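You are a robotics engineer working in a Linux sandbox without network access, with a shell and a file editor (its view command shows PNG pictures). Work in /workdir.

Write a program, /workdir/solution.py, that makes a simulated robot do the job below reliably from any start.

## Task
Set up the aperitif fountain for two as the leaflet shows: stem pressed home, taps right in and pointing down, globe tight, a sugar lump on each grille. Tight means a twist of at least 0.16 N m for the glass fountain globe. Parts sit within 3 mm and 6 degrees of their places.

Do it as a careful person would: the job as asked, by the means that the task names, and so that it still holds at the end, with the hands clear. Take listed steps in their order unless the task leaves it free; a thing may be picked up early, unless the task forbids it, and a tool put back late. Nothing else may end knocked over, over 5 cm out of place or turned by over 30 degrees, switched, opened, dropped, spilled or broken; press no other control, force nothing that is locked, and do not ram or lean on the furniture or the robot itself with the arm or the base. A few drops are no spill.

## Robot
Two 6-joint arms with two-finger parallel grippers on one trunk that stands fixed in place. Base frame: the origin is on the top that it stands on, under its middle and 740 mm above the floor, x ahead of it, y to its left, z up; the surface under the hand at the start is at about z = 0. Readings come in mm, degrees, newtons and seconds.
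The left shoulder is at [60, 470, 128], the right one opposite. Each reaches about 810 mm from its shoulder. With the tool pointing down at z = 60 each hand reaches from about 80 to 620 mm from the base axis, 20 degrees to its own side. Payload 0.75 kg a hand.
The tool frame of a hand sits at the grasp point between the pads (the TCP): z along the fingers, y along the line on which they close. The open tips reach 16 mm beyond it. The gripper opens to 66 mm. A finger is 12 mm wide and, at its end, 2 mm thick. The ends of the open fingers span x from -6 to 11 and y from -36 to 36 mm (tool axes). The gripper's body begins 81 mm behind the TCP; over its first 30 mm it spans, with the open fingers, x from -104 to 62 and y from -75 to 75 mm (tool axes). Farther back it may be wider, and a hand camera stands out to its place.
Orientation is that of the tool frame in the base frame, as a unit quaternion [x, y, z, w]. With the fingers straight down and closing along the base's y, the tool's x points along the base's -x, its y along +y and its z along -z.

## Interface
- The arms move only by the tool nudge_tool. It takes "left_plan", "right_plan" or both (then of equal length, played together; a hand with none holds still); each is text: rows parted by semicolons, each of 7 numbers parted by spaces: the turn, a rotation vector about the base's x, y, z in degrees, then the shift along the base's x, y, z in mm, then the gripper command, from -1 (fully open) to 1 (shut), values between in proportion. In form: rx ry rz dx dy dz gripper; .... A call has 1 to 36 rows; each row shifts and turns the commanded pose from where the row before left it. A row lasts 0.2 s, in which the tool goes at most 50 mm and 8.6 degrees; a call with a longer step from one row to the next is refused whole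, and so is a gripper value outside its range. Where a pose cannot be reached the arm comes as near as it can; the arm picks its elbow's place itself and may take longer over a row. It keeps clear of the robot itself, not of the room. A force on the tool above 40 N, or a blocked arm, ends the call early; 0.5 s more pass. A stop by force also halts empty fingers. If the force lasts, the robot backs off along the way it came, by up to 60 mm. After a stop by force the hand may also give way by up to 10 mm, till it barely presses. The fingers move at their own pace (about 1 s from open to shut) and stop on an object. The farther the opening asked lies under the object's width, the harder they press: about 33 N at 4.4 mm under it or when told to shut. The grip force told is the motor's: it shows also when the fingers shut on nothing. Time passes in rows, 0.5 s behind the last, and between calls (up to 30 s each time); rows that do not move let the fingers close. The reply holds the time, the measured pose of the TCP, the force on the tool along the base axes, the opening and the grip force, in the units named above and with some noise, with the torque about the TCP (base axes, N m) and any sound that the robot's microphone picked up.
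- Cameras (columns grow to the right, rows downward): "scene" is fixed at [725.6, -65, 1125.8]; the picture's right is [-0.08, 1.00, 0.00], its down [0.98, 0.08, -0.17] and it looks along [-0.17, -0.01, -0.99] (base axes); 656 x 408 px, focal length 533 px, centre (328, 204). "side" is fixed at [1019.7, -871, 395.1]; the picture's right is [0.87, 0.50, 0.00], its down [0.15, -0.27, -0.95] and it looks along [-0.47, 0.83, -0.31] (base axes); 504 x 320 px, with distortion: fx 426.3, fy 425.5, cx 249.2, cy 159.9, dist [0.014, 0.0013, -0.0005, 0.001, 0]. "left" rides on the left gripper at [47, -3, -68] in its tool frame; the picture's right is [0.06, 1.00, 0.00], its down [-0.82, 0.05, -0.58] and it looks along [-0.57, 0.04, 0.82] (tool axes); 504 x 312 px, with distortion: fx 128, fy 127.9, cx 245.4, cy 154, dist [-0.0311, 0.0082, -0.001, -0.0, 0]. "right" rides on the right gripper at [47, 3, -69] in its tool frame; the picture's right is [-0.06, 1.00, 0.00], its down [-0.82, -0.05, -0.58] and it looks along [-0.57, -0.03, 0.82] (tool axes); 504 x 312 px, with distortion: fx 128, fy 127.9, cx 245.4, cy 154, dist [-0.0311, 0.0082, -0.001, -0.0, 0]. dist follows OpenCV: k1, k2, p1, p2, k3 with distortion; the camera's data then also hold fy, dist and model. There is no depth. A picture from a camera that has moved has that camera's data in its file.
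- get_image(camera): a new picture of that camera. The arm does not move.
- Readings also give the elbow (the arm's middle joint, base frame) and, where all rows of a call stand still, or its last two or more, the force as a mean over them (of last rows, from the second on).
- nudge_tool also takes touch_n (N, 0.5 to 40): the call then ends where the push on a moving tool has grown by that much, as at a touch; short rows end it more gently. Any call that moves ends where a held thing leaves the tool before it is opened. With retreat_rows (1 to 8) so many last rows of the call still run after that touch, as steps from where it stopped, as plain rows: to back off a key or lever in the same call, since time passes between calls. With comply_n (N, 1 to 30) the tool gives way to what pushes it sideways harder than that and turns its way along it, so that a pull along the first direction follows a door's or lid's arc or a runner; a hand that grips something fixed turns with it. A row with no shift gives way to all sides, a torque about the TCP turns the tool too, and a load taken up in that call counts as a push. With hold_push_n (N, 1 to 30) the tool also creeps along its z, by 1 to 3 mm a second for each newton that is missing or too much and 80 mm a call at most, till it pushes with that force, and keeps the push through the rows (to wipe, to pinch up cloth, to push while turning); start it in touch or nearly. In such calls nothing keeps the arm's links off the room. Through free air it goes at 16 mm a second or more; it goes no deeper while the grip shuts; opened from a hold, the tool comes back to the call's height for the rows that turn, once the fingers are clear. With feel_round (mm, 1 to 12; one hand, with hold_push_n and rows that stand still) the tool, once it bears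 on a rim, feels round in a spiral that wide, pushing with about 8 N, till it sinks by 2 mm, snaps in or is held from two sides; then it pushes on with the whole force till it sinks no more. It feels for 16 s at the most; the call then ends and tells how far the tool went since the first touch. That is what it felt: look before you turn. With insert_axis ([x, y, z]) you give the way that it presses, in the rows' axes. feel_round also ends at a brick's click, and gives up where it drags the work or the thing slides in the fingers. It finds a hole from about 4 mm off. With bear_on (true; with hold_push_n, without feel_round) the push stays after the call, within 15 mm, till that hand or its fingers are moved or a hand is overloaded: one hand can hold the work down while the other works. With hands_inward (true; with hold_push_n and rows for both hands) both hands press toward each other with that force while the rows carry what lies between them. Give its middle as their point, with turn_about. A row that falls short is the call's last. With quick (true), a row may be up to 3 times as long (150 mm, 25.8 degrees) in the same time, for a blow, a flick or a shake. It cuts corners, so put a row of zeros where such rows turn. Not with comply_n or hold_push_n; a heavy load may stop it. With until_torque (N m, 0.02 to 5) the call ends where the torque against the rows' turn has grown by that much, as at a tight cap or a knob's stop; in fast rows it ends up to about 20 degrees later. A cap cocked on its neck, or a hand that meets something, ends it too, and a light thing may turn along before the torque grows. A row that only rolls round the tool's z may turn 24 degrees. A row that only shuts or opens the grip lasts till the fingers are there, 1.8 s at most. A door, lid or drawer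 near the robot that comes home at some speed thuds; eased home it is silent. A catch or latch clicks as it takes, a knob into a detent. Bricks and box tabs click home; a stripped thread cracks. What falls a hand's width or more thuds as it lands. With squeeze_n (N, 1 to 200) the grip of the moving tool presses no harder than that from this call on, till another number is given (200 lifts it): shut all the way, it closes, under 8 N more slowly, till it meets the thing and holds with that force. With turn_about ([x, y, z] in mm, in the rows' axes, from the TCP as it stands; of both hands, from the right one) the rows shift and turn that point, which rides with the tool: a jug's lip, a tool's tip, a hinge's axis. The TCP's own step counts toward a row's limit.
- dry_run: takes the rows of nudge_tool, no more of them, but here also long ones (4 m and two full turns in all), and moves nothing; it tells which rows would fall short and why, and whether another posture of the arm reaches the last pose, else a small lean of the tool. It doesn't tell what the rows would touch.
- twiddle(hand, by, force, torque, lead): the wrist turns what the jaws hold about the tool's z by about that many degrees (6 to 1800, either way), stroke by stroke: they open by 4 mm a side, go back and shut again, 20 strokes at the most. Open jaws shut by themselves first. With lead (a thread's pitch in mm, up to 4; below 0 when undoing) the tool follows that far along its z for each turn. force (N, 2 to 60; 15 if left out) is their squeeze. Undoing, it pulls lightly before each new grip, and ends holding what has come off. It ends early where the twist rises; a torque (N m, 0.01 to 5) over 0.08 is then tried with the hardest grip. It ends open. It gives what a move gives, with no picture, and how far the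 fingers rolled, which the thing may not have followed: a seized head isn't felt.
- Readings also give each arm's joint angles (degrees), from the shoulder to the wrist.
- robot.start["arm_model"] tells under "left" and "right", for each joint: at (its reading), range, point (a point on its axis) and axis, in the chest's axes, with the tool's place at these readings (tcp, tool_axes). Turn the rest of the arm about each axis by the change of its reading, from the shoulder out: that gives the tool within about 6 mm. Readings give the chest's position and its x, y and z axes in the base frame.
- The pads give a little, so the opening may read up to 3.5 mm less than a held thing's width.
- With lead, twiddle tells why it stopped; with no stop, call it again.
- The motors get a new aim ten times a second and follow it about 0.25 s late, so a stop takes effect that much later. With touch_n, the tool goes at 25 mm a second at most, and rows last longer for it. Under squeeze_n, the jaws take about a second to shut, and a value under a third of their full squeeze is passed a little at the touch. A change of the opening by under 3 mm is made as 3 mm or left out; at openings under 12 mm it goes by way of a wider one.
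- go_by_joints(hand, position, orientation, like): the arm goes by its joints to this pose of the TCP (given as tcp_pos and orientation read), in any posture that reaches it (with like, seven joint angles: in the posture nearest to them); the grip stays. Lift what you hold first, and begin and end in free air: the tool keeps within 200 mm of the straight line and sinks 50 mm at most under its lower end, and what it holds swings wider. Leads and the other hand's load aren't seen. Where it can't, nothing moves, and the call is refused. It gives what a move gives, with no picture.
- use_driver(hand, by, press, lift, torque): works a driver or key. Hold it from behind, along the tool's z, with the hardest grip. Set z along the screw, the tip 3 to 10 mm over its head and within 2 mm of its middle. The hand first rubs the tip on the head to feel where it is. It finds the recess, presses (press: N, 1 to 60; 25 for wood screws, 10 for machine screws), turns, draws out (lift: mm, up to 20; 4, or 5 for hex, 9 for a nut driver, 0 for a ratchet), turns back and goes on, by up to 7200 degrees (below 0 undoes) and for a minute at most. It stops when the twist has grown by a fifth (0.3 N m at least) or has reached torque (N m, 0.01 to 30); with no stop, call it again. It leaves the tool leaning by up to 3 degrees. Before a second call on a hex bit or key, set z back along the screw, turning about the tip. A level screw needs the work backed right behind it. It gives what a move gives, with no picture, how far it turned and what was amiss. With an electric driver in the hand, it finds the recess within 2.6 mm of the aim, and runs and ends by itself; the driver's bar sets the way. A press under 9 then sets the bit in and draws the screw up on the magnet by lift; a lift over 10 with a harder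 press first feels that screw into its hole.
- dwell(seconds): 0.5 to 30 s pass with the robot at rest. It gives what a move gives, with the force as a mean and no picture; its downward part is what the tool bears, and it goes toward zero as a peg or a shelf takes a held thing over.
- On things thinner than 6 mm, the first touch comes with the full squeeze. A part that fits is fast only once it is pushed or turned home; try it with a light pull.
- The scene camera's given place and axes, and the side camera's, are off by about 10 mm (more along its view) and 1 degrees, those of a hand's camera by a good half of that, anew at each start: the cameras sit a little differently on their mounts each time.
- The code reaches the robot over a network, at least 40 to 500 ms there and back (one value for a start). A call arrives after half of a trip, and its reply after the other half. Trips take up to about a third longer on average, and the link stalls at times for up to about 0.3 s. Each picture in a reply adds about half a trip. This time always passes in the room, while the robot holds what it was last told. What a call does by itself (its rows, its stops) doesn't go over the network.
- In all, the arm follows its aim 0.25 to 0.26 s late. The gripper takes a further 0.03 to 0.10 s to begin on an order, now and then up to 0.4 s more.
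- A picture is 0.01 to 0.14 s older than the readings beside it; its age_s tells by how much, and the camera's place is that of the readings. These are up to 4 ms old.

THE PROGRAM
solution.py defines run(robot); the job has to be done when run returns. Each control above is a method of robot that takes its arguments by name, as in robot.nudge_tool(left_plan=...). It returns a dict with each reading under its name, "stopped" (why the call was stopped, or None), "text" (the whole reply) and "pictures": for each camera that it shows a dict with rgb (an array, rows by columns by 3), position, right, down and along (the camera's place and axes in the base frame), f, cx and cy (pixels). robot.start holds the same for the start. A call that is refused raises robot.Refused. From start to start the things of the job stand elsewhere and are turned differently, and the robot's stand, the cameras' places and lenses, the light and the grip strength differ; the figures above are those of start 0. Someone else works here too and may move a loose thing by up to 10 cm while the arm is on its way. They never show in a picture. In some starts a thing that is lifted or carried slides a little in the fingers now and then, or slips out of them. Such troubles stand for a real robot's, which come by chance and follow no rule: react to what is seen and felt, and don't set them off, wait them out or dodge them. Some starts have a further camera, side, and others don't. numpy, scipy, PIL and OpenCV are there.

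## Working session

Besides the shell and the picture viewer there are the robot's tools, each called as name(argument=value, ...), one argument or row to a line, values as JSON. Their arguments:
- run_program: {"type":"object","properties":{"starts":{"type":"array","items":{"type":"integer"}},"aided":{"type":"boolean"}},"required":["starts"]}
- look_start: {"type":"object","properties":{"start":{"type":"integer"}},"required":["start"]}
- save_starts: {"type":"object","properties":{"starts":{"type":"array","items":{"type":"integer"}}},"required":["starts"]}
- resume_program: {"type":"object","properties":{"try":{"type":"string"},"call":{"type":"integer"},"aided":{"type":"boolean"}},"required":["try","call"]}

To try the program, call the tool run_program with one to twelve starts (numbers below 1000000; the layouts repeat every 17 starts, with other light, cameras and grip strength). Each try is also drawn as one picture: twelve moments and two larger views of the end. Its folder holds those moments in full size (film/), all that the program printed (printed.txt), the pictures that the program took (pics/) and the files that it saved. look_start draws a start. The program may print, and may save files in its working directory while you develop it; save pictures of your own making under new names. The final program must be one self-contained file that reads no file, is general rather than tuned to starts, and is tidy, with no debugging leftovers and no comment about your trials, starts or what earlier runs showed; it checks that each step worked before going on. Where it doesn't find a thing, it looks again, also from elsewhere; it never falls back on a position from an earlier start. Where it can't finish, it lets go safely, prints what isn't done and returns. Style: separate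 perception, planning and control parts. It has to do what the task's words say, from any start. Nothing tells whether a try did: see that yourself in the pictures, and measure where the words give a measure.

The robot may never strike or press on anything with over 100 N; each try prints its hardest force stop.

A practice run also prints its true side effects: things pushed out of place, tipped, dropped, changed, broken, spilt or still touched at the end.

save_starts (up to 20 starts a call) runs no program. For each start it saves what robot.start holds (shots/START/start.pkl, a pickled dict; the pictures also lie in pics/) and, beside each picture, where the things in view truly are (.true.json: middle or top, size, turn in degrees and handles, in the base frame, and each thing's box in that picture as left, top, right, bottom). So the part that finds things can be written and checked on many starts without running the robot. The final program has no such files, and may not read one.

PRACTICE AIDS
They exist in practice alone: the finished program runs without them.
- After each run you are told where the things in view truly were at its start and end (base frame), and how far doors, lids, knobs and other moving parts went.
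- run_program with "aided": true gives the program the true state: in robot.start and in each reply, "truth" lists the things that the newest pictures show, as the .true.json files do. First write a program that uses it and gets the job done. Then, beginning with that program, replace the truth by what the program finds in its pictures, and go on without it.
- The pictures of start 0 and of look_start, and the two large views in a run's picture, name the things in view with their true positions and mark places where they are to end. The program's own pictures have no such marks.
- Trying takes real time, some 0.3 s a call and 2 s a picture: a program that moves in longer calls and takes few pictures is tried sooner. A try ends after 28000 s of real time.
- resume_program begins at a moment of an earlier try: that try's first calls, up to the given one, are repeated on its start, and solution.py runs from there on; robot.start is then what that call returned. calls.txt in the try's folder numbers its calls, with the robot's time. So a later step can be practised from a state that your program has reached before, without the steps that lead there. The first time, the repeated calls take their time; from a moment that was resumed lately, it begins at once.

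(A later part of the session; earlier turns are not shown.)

```bash
cd /workdir && cat src/09*.py src/11*.py
```

```text
# ======================================================================================
# Planning
# ======================================================================================

class Space:
    """Where one arm is free to go, as the room is believed to be now. Joint angles are the true ones."""

    def __init__(self, room, side, ignored=(), alone=False):
        self.side, self.tool = side, room.tools[side]
        self.arm = copy.copy(self.tool.parent.arm)
        self.arm.shoulder = apply(self.tool.parent.stand, self.arm.shoulder)
        self.joints = self.tool.parent.joints + self.tool.parent.offsets
        self.load = np.zeros((0, 5))
        self.obstacles, self.failed_grips = room.clutter + room.suspect, room.failed_grips
        for body in room.bodies:
            if body.parent is self.tool:
                self.carry(body.kind, body.local)
            elif body not in ignored and body.known:
                self.obstacles.append((body.shape, body.pose()))
        if not alone:
            self.obstacles.append(room.arm_as_balls(OTHER[side], gripper_balls(room.tools[OTHER[side]].gap)))

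    def carry(self, kind, pose_in_tool):
        self.load = np.column_stack([apply(pose_in_tool, kind.balls[:, :3]), kind.balls[:, 3:]])

    def postures(self, poses):
        """The joint angles for tool poses, well away from limits and singularities; else NaN."""
        joints = self.arm.solve(poses)[0]
        good = np.all((joints > self.arm.limits[:, 0] + 9) & (joints < self.arm.limits[:, 1] - 9), -1)
        return np.where((good & (joints[..., 2] > 31) & (joints[..., 4] > 17))[..., None], joints, np.nan)

    @staticmethod
    def strain(joints):
        """A cost that grows toward a stretched elbow, a straight wrist and the ends of the rolls."""
        def under(value, comfortable, span):
            return np.square(np.maximum(comfortable - value, 0) / span)

        rolls = under(-np.abs(joints[..., 3]), -110, 50) + under(-np.abs(joints[..., 5]), -140, 30)
        return np.nan_to_num(under(joints[..., 2], 58, 20) + under(joints[..., 4], 38, 16) + rolls, nan=np.inf)

    def slack(self, joints, gap, loaded=False, most=40.0):
        """How much room the arm has beyond its margins, in each of many postures."""
        flat = np.reshape(joints, (-1, 6))
        result, reached = np.full(len(flat), -np.inf), np.flatnonzero(~np.isnan(flat[:, 0]))
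        at_tool = np.vstack([gripper_balls(gap), self.load]) if loaded else gripper_balls(gap)
        for chunk in np.array_split(reached, 1 + len(reached) // 400) if len(reached) else ():
            centres, radii, margins = arm_balls(self.arm, flat[chunk], at_tool)
            keep_off = np.broadcast_to(radii + margins, centres.shape[:-1])
            off_its_base = norm((centres - self.arm.shoulder)[..., :2]) - np.where(np.arange(len(radii))[::-1] < len(at_tool), 90, -np.inf)
            free = np.minimum(np.minimum(centres[..., 2], off_its_base) - keep_off, most)
            for shape, pose in self.obstacles:
                near = norm(centres - apply(pose, shape.middle)) - shape.radius - keep_off < free
                if near.any():
                    room = shape.clearance(apply(inverse(pose), centres[near])) - keep_off[near]
                    free[near] = np.minimum(free[near], room)
            result[chunk] = free.min(1)
        return result.reshape(np.shape(joints)[:-1])

    def swept(self, poses):
        """The room that the arm takes up in some tool poses, as an obstacle."""
        joints = self.postures(poses)
        centres, radii, margins = arm_balls(self.arm, joints[~np.isnan(joints[:, 0])], gripper_balls(Tool.OPEN))
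        return Balls(centres.reshape(-1, 3), np.tile(radii + margins, len(centres))), np.eye(4)

    def _passable(self, starts, ends, gap, wanted):
        """Whether straight joint moves keep clear; wanted gives the slack needed for each TCP place."""
        count = int(np.clip(np.abs(ends - starts).max() / 2.5, 4, 45))
        path = starts + np.linspace(0, 1, count + 1)[1:, None, None] * (ends - starts)
        return np.all(self.slack(path, gap, True, 25) >= wanted(place(self.arm.tcp(path))), 0)

    def route(self, stations, gap):
        """Postures, straight between which the arm and its load get from station to station; None if there are none."""
        legs = [None if np.isnan(ends).any() else self._leg(np.array(ends), gap) for ends in itertools.pairwise(stations)]
        return sum(legs, []) if all(legs) else None

    def _leg(self, ends, gap):
        places, slacks = place(self.arm.tcp(ends)), self.slack(ends, gap, True) - 2
        random = np.random.default_rng(0)
        for comfort, growth in ((22, 0.25), (9, 0.1)):
            def wanted(tcp):
                return np.minimum(comfort, (slacks + growth * norm(tcp[..., None, :] - places)).min(-1))

            if self._passable(ends[:1], ends[1:], gap, wanted)[0]:
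                return [ends[1]]
            for spread in (0.4, 1, 1.6):
                between = ends[0] + random.uniform(0, 1, (60, 1)) * (ends[1] - ends[0])
                vias = between + spread * random.normal([0, -14, 0, 0, 0, 0], [12, 12, 16, 18, 16, 18], (60, 6))
                vias = self.postures(self.arm.tcp(vias))
                vias = vias[self.slack(vias, gap, True) > comfort]
                if not len(vias):
                    continue
                cost = norm((vias[:, None] - ends) * [2, 2, 1.5, 1, 1, 0.7])
                leaving, arriving = (np.flatnonzero(self._passable(end[None], vias, gap, wanted)) for end in ends)
                pairs = sorted(itertools.product(leaving, arriving),
                               key=lambda p: cost[p[0], 0] + cost[p[1], 1] + 1.5 * norm(vias[p[0]] - vias[p[1]]))
                for a, b in pairs[:12]:
                    if a == b or self._passable(vias[[a]], vias[[b]], gap, wanted)[0]:
                        return [vias[a], vias[b], ends[1]]
        return None

    def views(self, point, reach, keep_off):
        """Postures in which the hand's camera sees a point from that far, and the directions it looks in."""
        tilts = [(0, 0)] + list(itertools.product((18, 34, 50, 66, 80), range(0, 360, 30)))
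        turns = np.array([turn(Z, bearing) @ turn(Y, 180 - tilt) @ turn(Z, roll)
                          for tilt, bearing in tilts for roll in range(0, 360, 30)])
        aim = unit([-0.22, 0, 1])
        joints = self.postures(shift(point) @ turns @ shift(-EYE - reach * aim))
        good = self.slack(joints, Tool.OPEN, True) > keep_off
        return joints[good], turns[good, :3, :3] @ aim


def plan_view(room, side, point, reach, earlier=(), keep_off=12, but=None, square_to=0 * Z):
    """The best posture to see a point from, and its line of sight: unlike earlier ones, and square to some direction."""
    space = Space(room, side)
    blockers = [(shape, inverse(at)) for shape, at in room.blockers(side, but)]
    around_it = point + 14 * np.vstack([np.eye(3), -np.eye(3), np.zeros((2, 3))])
    best = (np.inf, None, None)
    for more in range(0, 150, 30):
        if more / 25 > best[0]:
            break
        joints, sights = space.views(point, reach + more, keep_off)
        costs = space.strain(joints) + norm(joints - space.joints) / 200 + more / 25
        costs += angle_between(sights, -Z) / (45 if len(earlier) else 25) + np.square(sights @ square_to / 0.13)
        if but is not None and but.shape.glassy:
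            costs += 2 * (angle_between(sights, -Z) > 58)
        for line in earlier:
            costs += 6 * np.square(sights @ unit(line)) ** 2
        for i in np.argsort(costs)[:30]:
            if costs[i] < best[0]:
                eye, near = point - sights[i] * (reach + more), around_it - sights[i] * 24
                hidden = np.any([shape.hides(apply(at, eye), apply(at, near)) for shape, at in blockers], 0)
                best = min(best, (costs[i] + 6 * hidden.mean(), joints[i], sights[i]), key=lambda view: view[0])
    return best[1:]


# ======================================================================================
# Control
# ======================================================================================

class Trouble(Exception):
    """A step did not go as planned."""


class Hand:
    """Drives one arm and its gripper.

    Friction gives each joint some play: the command has to lead by a certain angle before the joint
    follows. That lead is known roughly for either direction and is learned from every free move.
    The joints are springs, so a further lead makes the hand push.
    """

    PARKED = np.array([0, -20, 100, 0, 90, 0.0])
    PLAY = np.array([0.14, 0.78, 0.42, 0.2, 0.22, 0.3])
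    STIFFNESS = np.array([170, 270, 400, 62, 65, 10]) * RAD * 1000   # N mm for each degree

    def __init__(self, robot, room, side, pair):
        self.robot, self.room, self.side, self.pair = robot, room, side, pair
        self.tool = room.tools[side]
        self.linkage = self.tool.parent
        self.arm = self.linkage.arm
        self.command, self.command_sure = self.linkage.joints, False
        self.opening = Tool.OPEN
        self.pinch = np.zeros(3)                        # the point between the pads at which it holds
        self.roll = np.zeros(3)                         # the axis of a round piece that it holds, in that thing's axes
        self.match = 0.0                                # how well its camera has shown what it holds
        self.heard = ""
        self.learned = np.zeros((2, 6))
        self.weight = 0.0                               # of what it carries, in N
        self.push = np.zeros(3)                         # the force that it is to exert ...
        self.push_point = np.zeros(3)                   # ... at this point in the tool's axes
        self.reply = robot.start

    def pads(self):
        """The tool's axes at the point between the pads."""
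        return self.tool.pose() @ shift(self.pinch)

    def levers(self, joints, point):
        """How a point in the tool's axes moves with each joint, in mm for a radian, as columns."""
        motions = self.arm.joint_twists(joints) / RAD
        return motions[:3] + np.cross(motions[3:].T, apply(self.arm.tcp(joints), point)).T

    def leads(self, joints):
        """The leads at which the joints begin to move down and up, as two rows."""
        forearm, wrist, tcp = (self.levers(joints, p)[2] / 1000 for p in (
            apply(inverse(self.arm.tcp(joints)), place(self.arm.links(joints)[2])), -Z * self.arm.tool, np.zeros(3)))
        sag = forearm * [0, 1.2, 0, 0, 0, 0] + wrist * [0, 1.3, 0.3, 0, 0, 0] + tcp * [0, 1.0, 0.6, 2.7, 1.0, 0]
        play = self.PLAY + np.abs(sag) * [0, 0.3, 0.3, 0, 0, 0]
        load = self.push @ self.levers(joints, self.push_point) + self.weight * tcp * 1000
        return sag + load / self.STIFFNESS + np.outer([-1, 1], play) + self.learned

    def note(self, reply):
        """Takes in a reply; tells whether the robot stopped early, after which it commands both arms to where they are."""
        self.reply = reply
        self.heard += str(reply.get("heard", ""))
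        self.room.read(reply)
        for hand in self.pair.values() if reply["stopped"] else ():
            hand.command, hand.command_sure = hand.linkage.joints, False
        if "left the tool" in reply["text"]:
            raise Trouble("a thing slipped out of the fingers")
        if "out of reach" in reply["text"]:
            self.command_directly(self.linkage.joints)
            raise Trouble(f"the {self.side} hand cannot reach that far")
        return bool(reply["stopped"])

    def command_directly(self, joints):
        """Lets the robot itself go to a posture, which also tells its exact command."""
        pose = self.arm.tcp(joints)
        self.command, self.command_sure = joints, False
        with contextlib.suppress(self.robot.Refused):
            self.command_sure = not self.note(self.robot.go_by_joints(
                hand=self.side, position=place(pose).tolist(), like=np.insert(joints, 2, 0).tolist(),
                orientation=Rotation.from_matrix(pose[:3, :3]).as_quat().tolist()))

    def send(self, commands, **options):
        """Plays joint commands, one a row; tells whether the robot stopped early."""
        commands = np.vstack([self.command, commands])
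        poses = self.arm.tcp(commands)
        far, turned = distance(poses[1:], poses[:-1])
        parts = 1 + np.maximum(far / 46, turned / 8).astype(int)
        commands = np.vstack([np.linspace(a, b, n + 1)[1:] for a, b, n in zip(commands, commands[1:], parts)])
        grip = 1 - 2 * self.opening / Tool.OPEN
        for first in range(0, len(commands), 36):
            poses = self.arm.tcp(np.vstack([self.command, commands[first:first + 36]]))
            rows = np.roll(difference(poses[1:], poses[:-1]), 3, 1)
            plan = "; ".join(" ".join(f"{value:.4f}" for value in (*row, grip)) for row in rows)
            try:
                reply = self.robot.nudge_tool(**{self.side + "_plan": plan}, **options)
            except self.robot.Refused as refusal:
                raise Trouble(f"the robot refused a move ({refusal})") from None
            if self.note(reply):
                return True
            self.command = commands[first:first + 36][-1]
        return False

    def follow(self, path, speed, free=True, **options):
        """Moves the true joints along a path at that many mm a row, easing in and out.

        After a free move the command eases back into the play, so that the joints do not creep on.
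        """
        start = self.linkage.joints
        path = np.vstack([start, np.asarray(path) - self.linkage.offsets])
        poses = self.arm.tcp(path)
        lengths = np.maximum(distance(poses[1:], poses[:-1])[0], norm(np.diff(path, axis=0) * [9, 9, 7, 5, 5, 4]))
        marks = np.concatenate([[0], np.cumsum(lengths + 1e-6)])
        count = 1 + int(marks[-1] / speed + 0.7)
        paces = np.minimum(1, np.minimum(np.arange(count) + 1, count - np.arange(count)) / 2.5)
        targets = np.stack([np.interp(np.cumsum(paces) / paces.sum() * marks[-1], marks, q) for q in path.T], 1)
        down, up = self.leads(start)
        lean = np.clip((self.command - start - down) / np.maximum(up - down, 0.1), 0, 1)
        commands, run = [], np.zeros(6)
        for target, step in zip(targets, np.diff(np.vstack([start, targets]), axis=0)):
            lean = np.clip(lean + step / 0.04, 0, 1)
            run = np.where(run * step > 0, run + step, step)
            down, up = self.leads(target)
            commands.append(target + down + lean * (up - down))
        aim = commands[-1]
        if free:
            commands += [aim, aim, aim + (0.5 - lean) * (up - down) * [0, 0.6, 0.5, 0, 0, 0]]
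        stopped = self.send(commands, **options)
        if free and not stopped:
            self._learn(aim, run)
        return stopped

    def _learn(self, aim, run):
        """Moves the leads of the direction in which each joint last ran toward those that it needed."""
        surplus = np.clip(aim - self.linkage.joints - self.leads(self.linkage.joints), -0.7, 0.7)
        news = np.where(np.outer([-1, 1], run) > 0.1, surplus * [0.35, 0.5, 0.3, 0.2, 0.2, 0.2], 0)
        self.learned += news + 0.4 * news[::-1]
        middle, half = self.learned.mean(0), np.diff(self.learned, axis=0)[0] / 2
        self.learned = middle + np.outer([-1, 1], np.clip(half, -0.5 * self.PLAY, 0.6 * self.PLAY))

    def postures(self, poses):
        """The true joint angles that bring the true TCP to each of some poses in turn."""
        like = self.linkage.joints + self.linkage.offsets
        path = self.arm.solve(inverse(self.linkage.stand) @ poses @ inverse(self.linkage.rest @ self.tool.local))[0]
        if not np.abs(np.diff(np.vstack([like, path]), axis=0)).max() < 25:
            raise Trouble(f"the {self.side} hand cannot reach that far")
        return path

    def glide(self, goal, speed=12, **options):
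        """Moves the TCP straight to a pose."""
        now = self.tool.pose()
        far, turned = distance(goal, now)
        shares = np.linspace(0, 1, 2 + int(far / 8 + turned / 3))[1:]
        return self.follow(self.postures(nudged(now, np.outer(shares, difference(goal, now)))), speed, **options)

    def travel(self, goal, speed=40):
        """Goes round all that is in the way to a pose of the TCP, or to a posture; if need be by way of where it parks."""
        space, gap = Space(self.room, self.side), max(self.tool.gap, self.opening)
        posture, parked = goal if goal.ndim == 1 else space.postures(goal), self.PARKED + self.linkage.offsets
        path = space.route([space.joints, posture], gap) or space.route([space.joints, parked, posture], gap)
        if not path:
            raise Trouble(f"the {self.side} hand finds no way")
        if self.follow(path, speed) or f"{self.side} forearm leant" in self.reply["text"]:
            raise Trouble(f"the {self.side} arm met something on its way")
        if not self.command_sure and space.slack(posture, self.tool.gap, True) > 15:
            self.command_directly(self.command)

    def settle(self, goal, tolerance, point=np.zeros(3), weights=np.eye(3), tries=4):
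        """Corrects the pose till a point in the tool's axes misses by less than the tolerance; gives the miss.

        The shoulder, which has most play, is left out of corrections that hardly need it.
        """
        for left in range(tries, -1, -1):
            now, joints = self.tool.pose(), self.linkage.joints + self.linkage.offsets
            miss = np.concatenate([weights @ (apply(goal, point) - apply(now, point)), 0.4 * difference(goal, now)[3:]])
            if norm(miss) < tolerance or not left:
                return norm(miss)
            rows = np.vstack([weights @ self.levers(joints, point) * RAD, 0.4 * self.arm.joint_twists(joints)[3:] / RAD])
            step = np.linalg.solve(rows.T @ rows + 0.002 * np.eye(6), rows.T @ miss)
            rows[:, 1] = 0
            without = np.linalg.solve(rows.T @ rows + 0.002 * np.eye(6), rows.T @ miss)
            if self.follow([joints + (without if norm(rows @ without - miss) < 0.6 * tolerance else step)], 6):
                raise Trouble(f"the {self.side} hand met something")

    def press(self, goal, way, point, most, force=0.0, lead=2.5):
        """Feels its way to a pose from the side of way, pushing harder where it sticks, up to some force.

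        It ends early at a sound. Gives how far a point in the tool's axes still is from its goal.
        """
        def height():
            return (apply(self.tool.pose(), point) - apply(goal, point)) @ way

        self.push_point, self.heard, gap = point, "", self.tool.gap
        for _ in range(30):
            before = height()
            if before < 0.3 or self.heard:
                break
            self.push = -force * way
            stopped = self.glide(shift(way * (before - lead)) @ goal, 3, free=False)
            if not self.heard and (stopped or abs(self.tool.gap - gap) > 2.5):
                raise Trouble(f"what the {self.side} hand pressed jammed or came loose in its fingers")
            if before - height() < 0.6:
                if force >= most:
                    break
                force = min(force + max(1.5, most / 6), most)
        return height()

    def back_off(self):
        self.glide(self.tool.pose() @ shift(-BACK_OFF * Z), 8, free=False)

    def relax(self):
        """Stops pushing and stays where it is."""
        self.push = np.zeros(3)
        easy = self.linkage.joints + self.leads(self.linkage.joints).mean(0)
        self.send([(self.command + easy) / 2, easy])

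    def set_jaws(self, opening, squeeze=200):
        self.opening = opening
        self.send([self.command], squeeze_n=squeeze)
        for _ in range(3):
            if opening < 1 and self.reply[self.side + "_gripper_force"] > 1 or abs(self.tool.gap - opening) < 2.5:
                break
            self.send([self.command] * 2)
```

```bash
cd /workdir && cp -r src src_ctx16 && sed -n 1,345p src/12_job.py
```

```text
class Scout:
    """Brings the cameras to where they show what has to be known."""

    PARTS = (GRILLE, GRILLE, STEM, GLOBE, TAP, TAP, GLASS, GLASS, LUMP, LUMP, KEY, KEY)     # the plainest first
    GUESSED = [3, 3, 4, 8, 8, 8]

    def __init__(self, robot):
        self.robot = robot
        self.room = Room(robot.start)
        self.hands = {}
        self.hands.update((side, Hand(robot, self.room, side, self.hands)) for side in SIDES)
        self.plinth, self.parts, self.seats = None, [], []

    def photograph(self, camera):
        return Picture(camera, self.robot.get_image(camera=camera)["pictures"][camera])

    def look(self, camera, bodies=None):
        picture = self.photograph(camera)
        self.room.see(picture, bodies)
        return picture

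    def park(self, *sides):
        for hand in (self.hands[side] for side in sides):
            if np.abs(hand.linkage.joints - Hand.PARKED).max() > 10:
                hand.travel(Hand.PARKED + hand.linkage.offsets)

    def view(self, side, point, reach, earlier=(), **options):
        """Brings a hand's camera to see a point; gives its line of sight."""
        posture, line = plan_view(self.room, side, point, reach, earlier, **options)
        if posture is None:
            raise Trouble(f"the {side} camera finds no place to look from")
        self.hands[side].travel(posture)
        return line

    def outlooks(self):
        """Pictures of the whole table: from the fixed camera, then from above one area after the other."""
        self.park(*SIDES)
        yield self.look("scene")
        for x, y in itertools.product((560, 370), (330, -330, 110, -110)):
            side = SIDES[int(y < 0)]
            self.park(OTHER[side])
            self.view(side, np.array([x, y, 0.0]), 230)
            yield self.look(side)

    def loose(self, kind=None):
        """The parts that are not in a seat."""
        seated = [seat.part for seat in self.seats]
        return [part for part in self.parts if part not in seated and kind in (None, part.kind)]

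    def survey(self):
        """Moves the arms out of the view, and finds all that lies on the table."""
        room = self.room
        for hand in self.hands.values():
            hand.command_directly(Hand.PARKED)
        for side in SIDES:
            if not any(room.calibrate_mount(self.photograph(side)) for _ in range(3)):
                raise Trouble(f"the {side} camera does not show its fingers")
        picture = self.photograph("scene")
        finder = Finder(room, picture)
        room.front = finder.table_front()
        for kind, pose in finder.flat_things(BOARDS, 2):
            room.add(kind, pose, ROUGHLY_FLAT)
        self.plinth = room.add(PLINTH, np.eye(4), ROUGHLY_FLAT)
        self.find_plinth(itertools.chain([picture], self.outlooks()))
        for side in SIDES:
            self.look(side)
        finder = Finder(room, picture)
        leaflet = finder.leaflet()
        if leaflet is not None:
            room.add(LEAFLET, leaflet, np.zeros(6))
        room.clutter = finder.clutter()
        self.parts = [room.add(kind, np.eye(4), np.zeros(6)) for kind in self.PARTS]
        self.guess_parts(picture)

    def find_plinth(self, pictures):
        """Finds the plinth in one of some pictures: anywhere while it is bare, else near where it was."""
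        plinth, former, laden = self.plinth, self.plinth.pose(), any(seat.part for seat in self.seats)
        for picture in pictures:
            plinth.known = False
            finder = Finder(self.room, picture)
            for pose in [finder.moved(plinth)] if laden else [pose for _, pose in finder.flat_things([PLINTH], 1)]:
                plinth.reset(None, pose, [6, 6, *ROUGHLY_FLAT[2:]] if laden else ROUGHLY_FLAT)
                plinth.known = True
                self.room.see(picture)
                if picture.matches[plinth] > 0.45 and picture.inside(picture.project(apply(plinth.pose(), plinth.shape.hull))).mean() > 0.8:
                    return
                plinth.reset(None, former, ROUGHLY_FLAT)
            plinth.known = laden
        raise Trouble("the plinth is nowhere to be seen")

    def guess_parts(self, picture, first=None, shunned=()):
        """Assigns the parts that have not been seen from close by to what a picture shows."""
        unsure = sorted((part for part in self.loose() if not part.inspected), key=lambda part: part is not first)
        for part in unsure:
            part.known = False
        finder = Finder(self.room, picture)
        for part in unsure:
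            pose = finder.part(part.kind, shunned if part is first else ())
            if pose is not None:
                self.room.lay(part, pose, self.GUESSED)

    def fit(self, part, views, tumbled=False):
        """Fits a part that lies about where it is believed to be; tells whether it is there."""
        part.known = False
        views = [(picture, [b for b in blockers if b[0] is not part.shape]) for picture, blockers in views]
        spot, size = self.room.under(part.middle()), part.shape.radius
        step = spot[2] - self.room.ground(spot + circle(size, 12)).min()
        pose, match, _ = fit_lying(part.kind, spot, views, 12 if size > 25 else 21, tumbled, max(step, 0))
        part.inspected = match > part.kind.least_match and tinge(part.kind, pose, views) > 0.4 and self.room.has_room(part.kind, pose)
        part.known = True
        if part.inspected:
            self.room.lay(part, pose, [1.5] * 3 + [3] * 3)
            self.room.see(views[-1][0], [part])
            part.inspected = part.match is None or part.match > 0.7 * part.kind.least_match
        return part.inspected

    def inspect(self, part):
        """Looks at a part from close by and from two sides; gives the pictures."""
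        room, side, size = self.room, SIDES[int(part.middle()[1] < 0)], part.shape.radius
        landmark, lines, taken = room.landmark(part.middle()), [Z] * part.shape.glassy, []
        self.park(OTHER[side])
        part.known = False
        room.suspect.append((Balls(room.under(part.middle())[None], np.array([min(2 * size, 110)])), np.eye(4)))
        for _ in range(2):
            lines.append(self.view(side, part.middle(), 80 + 1.1 * size, lines, but=part))
            picture = self.look(side)
            taken.append((picture, inverse(landmark.pose()) @ picture.pose, room.blockers(side)))
        for picture, pose, _ in taken:
            picture.pose = landmark.pose() @ pose
        views = [(picture, blockers) for picture, _, blockers in taken]
        if self.fit(part, views, tumbled=True):
            for other in self.loose():
                if other.known and not other.inspected and norm(other.middle() - part.middle()) < 40 + size + other.shape.radius:
                    self.fit(other, views)
                    other.inspected = False
        return taken[0][0]

    def locate(self, part):
        """Makes sure of where a loose part is, and seeks it all over the table if it is not where it was."""
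        outlooks, shunned = self.outlooks(), []
        for _ in range(16):
            if part.known:
                close_up, spot = self.inspect(part), part.middle()
                if part.inspected:
                    return self.room.suspect.clear()
                shunned.append(spot)
                part.known = False
                pose = Finder(self.room, close_up).part(part.kind, shunned[:-1], spot) if len(shunned) % 2 else None
            else:
                picture = next(outlooks, None)
                if picture is None:
                    break
                if picture.camera == "scene":
                    self.guess_parts(picture, part, shunned)
                pose = None if part.known else Finder(self.room, picture).part(part.kind, shunned)
            if pose is not None:
                self.room.lay(part, pose, self.GUESSED)
        raise Trouble(f"a {part.kind.name} is nowhere to be seen")


class Worker(Scout):
    """Takes, carries and fits single things."""

    PECKS = [np.zeros(3), np.zeros(3), *circle(1.2, 5)[[0, 2, 4, 1, 3]], *circle(2.4, 8)[[0, 3, 6, 1, 4, 7, 2, 5]]]

    def grasp(self, part, transfer):
        """Shuts a hand on a part."""
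        hand = self.hands[transfer.side]

        def behind(back):
            return part.pose() @ transfer.alike @ transfer.grip @ shift(-back * Z)

        def make_sure():
            part.loosen([0.7] * 3 + [0.5] * 3, shift(part.middle()))
            self.look(hand.side)
            fountain = [self.plinth] + [seat.part for seat in self.seats if seat.part]
            return part.seen() or part in fountain[1:] and any(body.seen() for body in fountain)

        self.park(OTHER[hand.side])
        hand.opening = transfer.opening
        hand.travel(behind(BACK_OFF))
        if not make_sure():
            raise Trouble(f"the {part.kind.name} is not where it was")
        hand.glide(behind(18))
        if make_sure():
            hand.settle(behind(18), 1.3, transfer.middle, np.diag([1, 1, 0.3]) @ inverse(behind(0))[:3, :3])
            hand.glide(behind(0), 6)
            miss = hand.settle(behind(0), 1.5, transfer.middle, tries=3)
            if 3 < miss < 6:    # a finger may rest on the ground
                hand.set_jaws(transfer.width + 5)
                miss = hand.settle(behind(0), 1.5, transfer.middle, tries=2)
            if miss < 4:
                hand.set_jaws(0, FITS[part.kind].squeeze)
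                if abs(hand.tool.gap + 1 - transfer.width) < 3.5:
                    return hand
            self.room.failed_grips.append(behind(0))
        hand.set_jaws(transfer.opening)
        hand.back_off()
        raise Trouble(f"the fingers did not get hold of the {part.kind.name} as planned")

    def take(self, part, transfer):
        """Shuts a hand on a part, which the pads line up and which then goes with them."""
        hand = self.grasp(part, transfer)
        pinch, planned = hand.tool.pose() @ shift(transfer.middle), transfer.grip @ shift(transfer.middle)
        hand.pinch, hand.roll, hand.match = transfer.middle, transfer.roll, 0.0
        self.hold(hand, part, slid(pinch @ inverse(planned), part.pose() @ transfer.alike, pinch, hand.roll))
        return hand

    def hold(self, hand, part, pose):
        """Notes that a part has newly come to lie in a hand."""
        part.reset(hand.tool, pose, [0.3, 0.4, 0.3, 1.4, 1, 1.4], hand.pads())
        self.allow_slip(hand, part, 1.2)

    def allow_slip(self, hand, part, share):
        """Allows for a part's sliding, turning and rolling between the pads."""
        part.loosen(share * np.array([1, 0.1, 1, 0.5, 2, 0.5]), hand.pads())
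        if hand.roll.any():
            part.loosen([0, 0, 0, 0, 0, 2 * share ** 2], frame(place(hand.pads()), part.pose()[:3, :3] @ hand.roll, hand.pads()[:3, 1]))

    def lift(self, part, transfer):
        hand = self.take(part, transfer)
        hand.weight = FITS[part.kind].weight
        hand.glide(shift(transfer.lift) @ hand.tool.pose(), 14, free=False)
        self.check_hold(hand, part, most_turn=180)
        return hand

    def check_hold(self, hand, part, across=False, most_turn=14):
        """Sees how a part lies in the fingers, where it may have slid; gives the pictures.

        How far it is from the hand's own camera is best told by the other hand's, which looks across.
        """
        if hand.tool.gap < 3:
            raise Trouble(f"the {part.kind.name} slipped out of the fingers")
        self.allow_slip(hand, part, 1)
        before, pictures = part.local, [self.look(hand.side)]
        if across:
            line = part.middle() - place(pictures[0].pose)
            part.loosen([0, 0, 50 / part.shape.radius, 0, 0, 0], frame(place(hand.pads()), line, hand.pads()[:3, 1]))
            pictures.append(self.look(OTHER[hand.side]))
        if not all(picture.shows(part) for picture in pictures) or pictures[0].matches[part] < hand.match - 0.12:
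            self.refit_held(hand, part, pictures)
        hand.match = pictures[0].matches[part] if pictures[0].shows(part) else hand.match
        if distance(part.local, before)[1] > most_turn:
            raise Trouble(f"the {part.kind.name} has turned in the fingers")
        return pictures

    def refit_held(self, hand, part, pictures):
        """Seeks a part all over the pads, unless it is hidden, and takes the new fit if it is clearly the better one."""
        for picture in pictures:
            picture.pose = self.room.cameras[picture.camera].pose()
        if max(self.room.exposure(picture, part) for picture in pictures) < 0.55:
            return
        views = [(picture, self.room.blockers(picture.camera, part)) for picture in pictures]
        pose, match, merit = fit_held(part, hand.pads(), hand.roll, views)
        pose = slid(part.pose(), pose, hand.pads(), hand.roll)
        needed = polish(part.kind, part.pose(), views, STILL)[2] + 0.06 + distance(pose, part.pose())[1] / 150
        if match > part.kind.least_match and merit > needed:
            self.hold(hand, part, pose)
            for picture in pictures:
                self.room.see(picture, [part])

    def let_go(self, hand, part, host):
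        hand.weight = 0
        hand.relax()
        part.reset(host, part.pose(), [1] * 3 + [2] * 3, shift(part.middle()))
        hand.set_jaws(opening_for(hand.tool.gap + 1, False))
        self.make_way(hand)
        hand.back_off()

    def make_way(self, hand, turns=np.eye(4)[None]):
        """Parks the other arm if a hand would come near it, as it goes through some turns and backs off."""
        space = Space(self.room, hand.side, self.room.bodies)
        poses = (turns @ hand.tool.pose())[:, None] @ shift(-np.outer([0, BACK_OFF / 2, BACK_OFF], Z))
        if space.slack(space.postures(poses), Tool.OPEN).min() < 8:
            self.park(OTHER[hand.side])

    def put_down(self, hand, part, goal=None):
        """Lays a held part down: in a pose, or else on any free spot."""
        if goal is None:
            goal, alike = plan_laying_down(self.room, hand.side, part)
            if goal is None:
                raise Trouble(f"there is no room for the {part.kind.name}")
            self.hold(hand, part, part.pose() @ alike)
        hand.travel(shift(25 * Z) @ goal @ inverse(part.local), 30)
        self.check_hold(hand, part)
        hand.glide(shift(7 * Z) @ goal @ inverse(part.local), 6)
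        hand.press(shift(-6 * Z) @ goal @ inverse(part.local), Z, hand.pinch, 1.5)
        self.let_go(hand, part, self.room.landmark(part.middle()))
        part.inspected = False

    def line_up(self, hand, part, seat, height, aside=0, tolerance=0.7):
        fit = FITS[part.kind]
        weights = (np.eye(3) - 0.75 * np.outer(fit.way, fit.way)) @ inverse(seat.pose())[:3, :3]
        hand.settle(seat.holding(part, height, aside), tolerance, apply(part.local, fit.tip), weights, 5)

    def watch(self, hand, part, seat, lines):
        """Brings the other hand's camera to see the mouth of a seat across some earlier lines of sight."""
        fit = FITS[part.kind]
        mouth = apply(seat.pose(), fit.tip + fit.way * (fit.depth + 8))
        own = mouth - place(self.room.cameras[hand.side].pose())
        lines.append(self.view(OTHER[hand.side], mouth, 115, [seat.way(), (lines or [own])[-1]], keep_off=22, but=part))

    def measure(self, hand, part, seat, lines):
        """Sees a held part and the plinth with both hands' cameras, if need be from elsewhere."""
        for left in (2, 1, 0):
            pictures = self.check_hold(hand, part, across=True)
            missing = [body for body in (part, self.plinth) if not any(picture.shows(body) for picture in pictures)]
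            if not missing:
                return
            if not left:
                raise Trouble(f"the {missing[0].kind.name} is not where it should be")
            self.watch(hand, part, seat, lines)

    def insert(self, hand, part, seat):
        """Tries places round the likeliest one till a part goes into its seat."""
        fit, lines = FITS[part.kind], []
        hand.travel(seat.holding(part, fit.depth + HOVER), 30)
        self.check_hold(hand, part)
        hand.glide(seat.holding(part, fit.depth + 11))
        for count, peck in enumerate(apply(frame(np.zeros(3), fit.way, Y), self.PECKS)):
            if count % 4 == 0:
                self.watch(hand, part, seat, lines)
            if count == 0:
                self.measure(hand, part, seat, lines)
                self.line_up(hand, part, seat, fit.depth + 5, tolerance=1.2)
            self.measure(hand, part, seat, lines)
            self.line_up(hand, part, seat, fit.depth + 3, peck)
            hand.press(seat.holding(part, fit.inside - 1.5, peck), seat.way(), apply(part.local, fit.tip), fit.probe, lead=2)
            if seat.height(part) < fit.inside:
                if fit.loose:
                    self.centre(hand, part, seat, lines)
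                else:
                    self.press_home(hand, part, seat)
                if fit.deep and not seat.snapped:
                    hand.relax()
                    self.measure(hand, part, seat, lines)
                if seat.snapped or seat.height(part) < fit.thread + 4 and norm(seat.aside(part)) < 3.5:
                    return
            hand.relax()
            hand.glide(seat.holding(part, fit.depth + 7), 4)
            self.jolted(seat)
        raise Trouble(f"the {part.kind.name} does not go in")
```

```bash
cd /workdir && sed -n 346,680p src/12_job.py
```

```text
    def centre(self, hand, part, seat, lines):
        """Holds a part that nothing guides just over the middle of its seat."""
        hand.relax()
        for _ in range(4):
            self.measure(hand, part, seat, lines)
            if norm(seat.aside(part)) < 0.7 and seat.height(part) < 2.5:
                break
            self.line_up(hand, part, seat, 1.2, tolerance=0.5)

    def jolted(self, seat):
        """Allows for what a touch may have done to the plinth and to a tap in its socket."""
        self.plinth.loosen([0.5, 0.5, 0, 0, 0, 0.3])
        if seat.host.kind is TAP:
            seat.host.loosen([0.3] * 3 + [0.7] * 3, seat.host.pose())

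    def press_home(self, hand, part, seat):
        """Pushes a part to the end of its seat, and listens for its snap."""
        fit = FITS[part.kind]
        hand.press(seat.holding(part, -fit.beyond, seat.aside(part)), seat.way(), apply(part.local, fit.tip), fit.force, lead=3)
        seat.snapped = fit.snaps and bool(hand.heard)
        self.jolted(seat)

    def drag(self, transfer):
        """Slides the plinth over the table by its socket, bearing some of its weight, till it twists in the fingers."""
        hand, plinth, force = self.take(self.plinth, transfer), self.plinth, 5
        hand.push_point, hand.weight = hand.pinch, FITS[PLINTH].weight
        for _ in range(12):
            before, rest = plinth.pose(), difference(transfer.goal, plinth.pose()) * [1, 1, 0, 0, 0, 1]
            size = max(norm(rest[:2]), 2 * abs(rest[5]))
            if size < 7 or hand.tool.gap > transfer.width + 4.5:
                break
            step = rest * min(1, 25 / size)
            hand.push = force * rest[:3] / size
            hand.glide(flattened(nudged(before, step)) @ inverse(plinth.local), 8, free=False)
            plinth.loosen([1, 1, 1, 1, 1, 5], plinth.pose() @ shift(32 * Z))
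            self.look(hand.side)
            force += 3 * (distance(plinth.pose(), before)[0] < 0.6 * norm(step[:2]))
        self.release_plinth(hand)

    def release_plinth(self, hand):
        hand.weight = 0
        hand.relax()
        hand.set_jaws(opening_for(hand.tool.gap))
        self.plinth.reset(None, flattened(self.plinth.pose()), [4, 4, 0.3, 0.1, 0.1, 5])
        self.look(hand.side)
        hand.back_off()
        self.look(hand.side)

    def stroke(self, hand, seat, start, sweep, limits):
        """Turns a hand clockwise about a seat, till the twist passes the limit of a piece of the way or the grip slips.

        Gives the twists that were read, and the postures that lead back.
        """
        arc = hand.postures(seat.turns(sweep, 3) @ start)
        twists, gap = [], hand.tool.gap
        for first in range(1, len(arc) - 2, 3):
            hand.follow(arc[first:first + 3], 18, free=False)
            twists.append(hand.reply[hand.side + "_ft_torque"][2])
            if hand.tool.gap < gap - 2.5 or len(twists) > 1 and np.all(twists[-2:] > limits[len(twists) - 2:len(twists)]):
                break
        hand.relax()
        return np.array(twists), arc[3 * len(twists)::-1]

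    def screw(self, globe, seat):
        """Turns the globe down its stud, stroke by stroke, till it resists with more than the twist asked for.

        The first stroke is made with open fingers, to learn what the joints' friction adds to the twist.
        The grip is light, so that the fountain does not rock, and the other hand's camera watches the plinth.
        """
        at, choices = seat.pose() @ shift(3 * Z), grips(GLOBE)
        plans = {side: plan_stroke(Space(self.room, side, [globe], alone=True), at, choices.poses, 0 * Z, choices.costs) for side in SIDES}
        side = max(SIDES, key=lambda side: plans[side][1])
        hand, (grip, sweep) = self.hands[side], plans[side]
        if sweep < 27:
            raise Trouble("no hand can turn the globe")
        self.park(OTHER[side])
        hand.opening = Tool.OPEN
        hand.travel(at @ grip @ shift(-BACK_OFF * Z))
        self.room.suspect.append(Space(self.room, side).swept(seat.turns(sweep, 12) @ at @ grip))
        with contextlib.suppress(Trouble):
            self.view(OTHER[side], apply(at, 10 * Z), 150, [Z], keep_off=22, but=globe)
        self.room.suspect.clear()
        self.look(OTHER[side])
        free, shown, turned = [], [], 0
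        while True:
            globe.loosen([0.2, 0.2, 1, 0.2, 0.2, 0])
            self.look(side)
            start = seat.pose() @ shift(Z * seat.height(globe)) @ grip
            hand.glide(start, 25)
            hand.settle(start, 1.5)
            if free:
                hand.set_jaws(0, 13 + max(0, turned - 1250) / 40)
            limits = np.quantile(free, 0.3, 0) + TIGHT if free else np.full(sweep // 9, np.inf)
            twists, way_back = self.stroke(hand, seat, start, sweep, limits)
            hand.set_jaws(Tool.OPEN)
            turned += 9 * len(twists) * bool(free)
            excess = (twists - limits[:len(twists)])[-2:]
            tight = np.sum(excess > 0) == 2 and (seat.height(globe) < 2 or turned > 1000)
            if self.plinth_moved(OTHER[side], shown, 5 if excess.max() > -TIGHT / 2 else 1.5) or tight or turned > 2200:
                break
            free += [twists] * (len(twists) == len(limits))
            hand.follow(way_back, 30)
        self.make_way(hand)
        hand.back_off()
        if not tight:
            raise Trouble("the globe did not get tight")

    def plinth_moved(self, camera, shown, doubt):
        """Whether the plinth has left its place, which is in some doubt; shown lists how well a camera has shown it there."""
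        before = self.plinth.pose()
        self.plinth.loosen([doubt, doubt, 0, 0, 0, doubt])
        shown.append(self.look(camera).matches[self.plinth])
        return shown[-1] < 0.65 * shown[0] or distance(self.plinth.pose(), before)[0] > 5


class Job(Worker):
    """Does the steps of the leaflet in their order, checks each, and mends what goes wrong."""

    MOST_STEPS, MOST_MENDINGS, MOST_DRAGS = 64, 4, 4

    def __init__(self, robot):
        super().__init__(robot)
        self.plinth_placed = self.reviewed = False
        self.drags = 0

    def prepare(self):
        self.survey()
        for kind, host, places in STEPS:
            self.seats += [Seat(kind, body, local, FITS[kind].thread) for body in self.room.of_kind(host) for local in places]

    def place_plinth(self):
        self.drags += 1
        transfer = plan_plinth(self.room, self.plinth) if self.drags <= self.MOST_DRAGS else None
        if transfer:
            self.drag(transfer)
            if (self.plinth.match or 0) < 0.55:
                self.recover()
        self.plinth_placed = not transfer

    def choose(self, seats):
        """The part that is to go next toward one of the open seats of a step, that seat, and the transfer."""
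        parts = self.loose(seats[0].kind)
        for part in parts:
            if not part.inspected:
                self.locate(part)
        return plan_pairing(self.room, parts, seats)

    def fill(self, part, seat, transfer):
        """Takes a part to a seat, or lays it down where that is easier next time."""
        part.inspected = False
        if not transfer.side:
            raise Trouble(f"no hand can take the {part.kind.name} to its place")
        if transfer.detour:
            return self.put_down(self.lift(part, transfer), part, transfer.goal)
        hand = self.lift(part, transfer)
        seat.part, seat.snapped = None, False
        cost, _, alike = plan_leaving(self.room, hand.side, part, seat.pose()[None], approach(seat))
        if cost > transfer.cost + 5:
            return self.put_down(hand, part)
        sweep = 0
        if part.kind is GLOBE:
            grip, sweep = plan_stroke(Space(self.room, hand.side, alone=True), seat.pose(), inverse(part.local)[None], approach(seat))
            alike = inverse(grip @ part.local) if sweep else alike
        self.hold(hand, part, part.pose() @ alike)
        self.insert(hand, part, seat)
        if sweep > 8:
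            self.make_way(hand, seat.turns(min(sweep, 45), 9))
            hand.push = -2 * Z
            self.stroke(hand, seat, hand.tool.pose(), min(sweep, 45), np.full(5, np.inf))
        self.leave(hand, part, seat)

    def leave(self, hand, part, seat):
        """Lets go of a part in its seat, and checks how it sits."""
        seat.part, part.inspected = part, True
        self.let_go(hand, part, seat.host)
        self.confirm(seat)

    def confirm(self, seat):
        """Checks from several sides how a part sits; the seat is done if it sits as it should."""
        part, fit, lines = seat.part, FITS[seat.kind], []
        lengthwise, tilt, spin = (0.3, 0.3, 0.3) if seat.snapped else (2.5 if fit.deep else 0.4, 1, 2.5)
        sigma = np.where([*fit.way, *fit.way], [lengthwise] * 3 + [spin] * 3, [fit.play] * 3 + [tilt] * 3)
        part.reset(seat.host, seat.pose() @ shift(fit.way * seat.unscrewed), sigma, seat.pose())
        sightings = 0
        for count, side in enumerate(SIDES * 2):
            if count > 1:
                lines.append(self.view(side, part.middle(), 100 + part.shape.radius, [Z, *lines], keep_off=22, but=part))
            sightings += self.look(side).shows(part)
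            if sightings > 1 and seat.holds(part):
                break
        if not sightings:
            seat.part, part.known, part.inspected = None, False, False
        elif seat.kind is KEY:
            self.gauge_spin(part, seat)
        seat.done = bool(sightings) and seat.holds(part) and not seat.unscrewed

    def gauge_spin(self, key, seat):
        """Sees from above how a key is turned, for it spins freely in its tap."""
        for side in SIDES if key.middle()[1] > 0 else SIDES[::-1]:
            self.park(OTHER[side])
            self.view(side, key.middle(), 100, keep_off=18, but=key, square_to=seat.pose()[:3, 0])
            views = [(self.look(side), self.room.blockers(side, key))]
            pose, match, _ = max((polish(KEY, key.pose() @ turn(Z, angle), views, SPUN) for angle in range(-90, 90, 6)), key=lambda fit: fit[2])
            if match > KEY.least_match + 0.05:
                return key.reset(seat.host, min(pose @ KEY.alike, key=lambda alike: distance(alike, seat.pose())[1]), SPUN / [1, 1, 1, 1, 1, 8])

    def review(self):
        """Looks over the fountain from both sides, and checks again the keys and each part that does not show in its place."""
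        seats, pictures, lines = [seat for seat in self.seats if seat.done], [], [Z]
        for seat in seats:
            play, spin = FITS[seat.kind].play, 3 * (seat.kind is LUMP)
            seat.part.loosen([1.2, 0, 0, 0, 0, 0] if seat.kind is TAP else [play, play, play / 3, play, play, spin], seat.pose())
        for side in SIDES:
            self.park(OTHER[side])
            lines.append(self.view(side, apply(self.plinth.pose(), 130 * Z), 170, lines, keep_off=30))
            pictures.append(self.look(side))
            if not any(pictures[-1].shows(body) for body in (self.plinth, seats[0].part)):
                raise Trouble("the fountain is not where it was")
        for seat in reversed(seats):
            if seat.kind is KEY or not (any(picture.shows(seat.part) for picture in pictures) and seat.holds(seat.part)):
                if not any(other.part and other.rests_on(seat) for other in self.seats):
                    self.confirm(seat)
        self.reviewed = True

    def mend(self, seat):
        """Goes on with a part that is in its seat but not home."""
        part, fit = seat.part, FITS[seat.kind]
        if seat.unscrewed and seat.holds(part):
            self.screw(part, seat)
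            seat.unscrewed, seat.done = 0, True
            return
        seat.mendings += 1
        if seat.mendings > 1:
            self.confirm(seat)
            if not seat.part or seat.holds(part):
                return
        if seat.mendings > self.MOST_MENDINGS:
            raise Trouble(f"the {part.kind.name} does not sit right")
        within = seat.height(part) < fit.inside and fit.deep and not fit.thread and norm(seat.aside(part)) < 3
        way = seat.way() * (3 if within else fit.depth + 9)
        transfer = plan_either(self.room, part, seat.pose(), way, way, loose=False)
        if not transfer.side:
            raise Trouble(f"no hand can get at the {part.kind.name}")
        if not within:
            return self.fill(part, seat, transfer)
        hand = self.take(part, transfer)
        self.press_home(hand, part, seat)
        self.leave(hand, part, seat)

    def empty(self, hand):
        """Lays down what a hand holds, or notes where it may have fallen."""
        hand.relax()
        part = self.room.held_by(hand.side)
        if part is self.plinth:
            self.release_plinth(hand)
        elif part and hand.tool.gap < 3:
            self.room.lay(part, shift(self.room.under(part.middle())) @ lying_poses(part.kind, 360)[0], self.GUESSED)
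            hand.weight, self.reviewed = 0, False
        elif part:
            self.park(OTHER[hand.side])
            seat = min((seat for seat in self.seats if seat.kind is part.kind), key=lambda seat: norm(seat.offset(part)))
            if seat.height(part) < FITS[part.kind].inside and norm(seat.aside(part)) < 3:
                return self.leave(hand, part, seat)
            if norm(seat.offset(part)) < norm(approach(seat)):
                hand.glide(shift(approach(seat) - seat.way() * seat.height(part)) @ hand.tool.pose(), 6, free=False)
            self.put_down(hand, part)
        elif hand.opening == 0:
            hand.set_jaws(Tool.OPEN)
            hand.back_off()

    def recover(self):
        """Empties the hands, takes them out of the way, and sees whether the plinth and the boards are where they were."""
        for hand in self.hands.values():
            self.empty(hand)
        self.park(*SIDES)
        for body in self.room.of_kind(*FLAT):
            body.loosen([3, 3, 0, 0, 0, 1.5])
        if self.look("scene").matches[self.plinth] < 0.5:
            self.find_plinth(self.outlooks())

    def advance(self):
        """Does the next thing that is to be done; tells whether there was any."""
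        undone = [seat for seat in self.seats if not seat.done]
        seats = [seat for seat in undone if seat.kind is undone[0].kind]
        begun = [seat for seat in seats if seat.part]
        if not self.plinth_placed:
            self.place_plinth()
        elif not self.reviewed and not begun and all(seat.kind is GLOBE for seat in seats):
            self.review()
        elif seats:
            self.reviewed = self.reviewed and seats[0].kind is GLOBE and not begun
            self.mend(begun[0]) if begun else self.fill(*self.choose(seats))
        else:
            return False
        return True

    def withdraw(self):
        """Leaves with empty hands: what cannot be laid on a free spot is lowered where it is."""
        for hand in self.hands.values():
            with contextlib.suppress(Trouble):
                self.empty(hand)
            part = self.room.held_by(hand.side)
            with contextlib.suppress(Trouble):
                if part:
                    hand.press(shift(-Z * apply(part.pose(), part.shape.hull)[:, 2].min()) @ hand.tool.pose(), Z, hand.pinch, 1.5, lead=8)
                    self.let_go(hand, part, None)
        for side in SIDES:
            with contextlib.suppress(Trouble):
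                self.park(side)

    def run(self):
        troubled = False
        for _ in range(self.MOST_STEPS):
            try:
                if not self.seats:
                    self.prepare()
                elif troubled:
                    self.recover()
                elif not self.advance():
                    break
                troubled = False
            except Trouble as trouble:
                print(f"Trouble: {trouble}.")
                troubled = True
        self.withdraw()
        undone = [seat.kind.name for seat in self.seats if not seat.done] if self.seats else ["everything"]
        print("Not done: " + ", ".join(undone) + "." if undone else "The fountain is set up.")


def run(robot):
    Job(robot).run()
```

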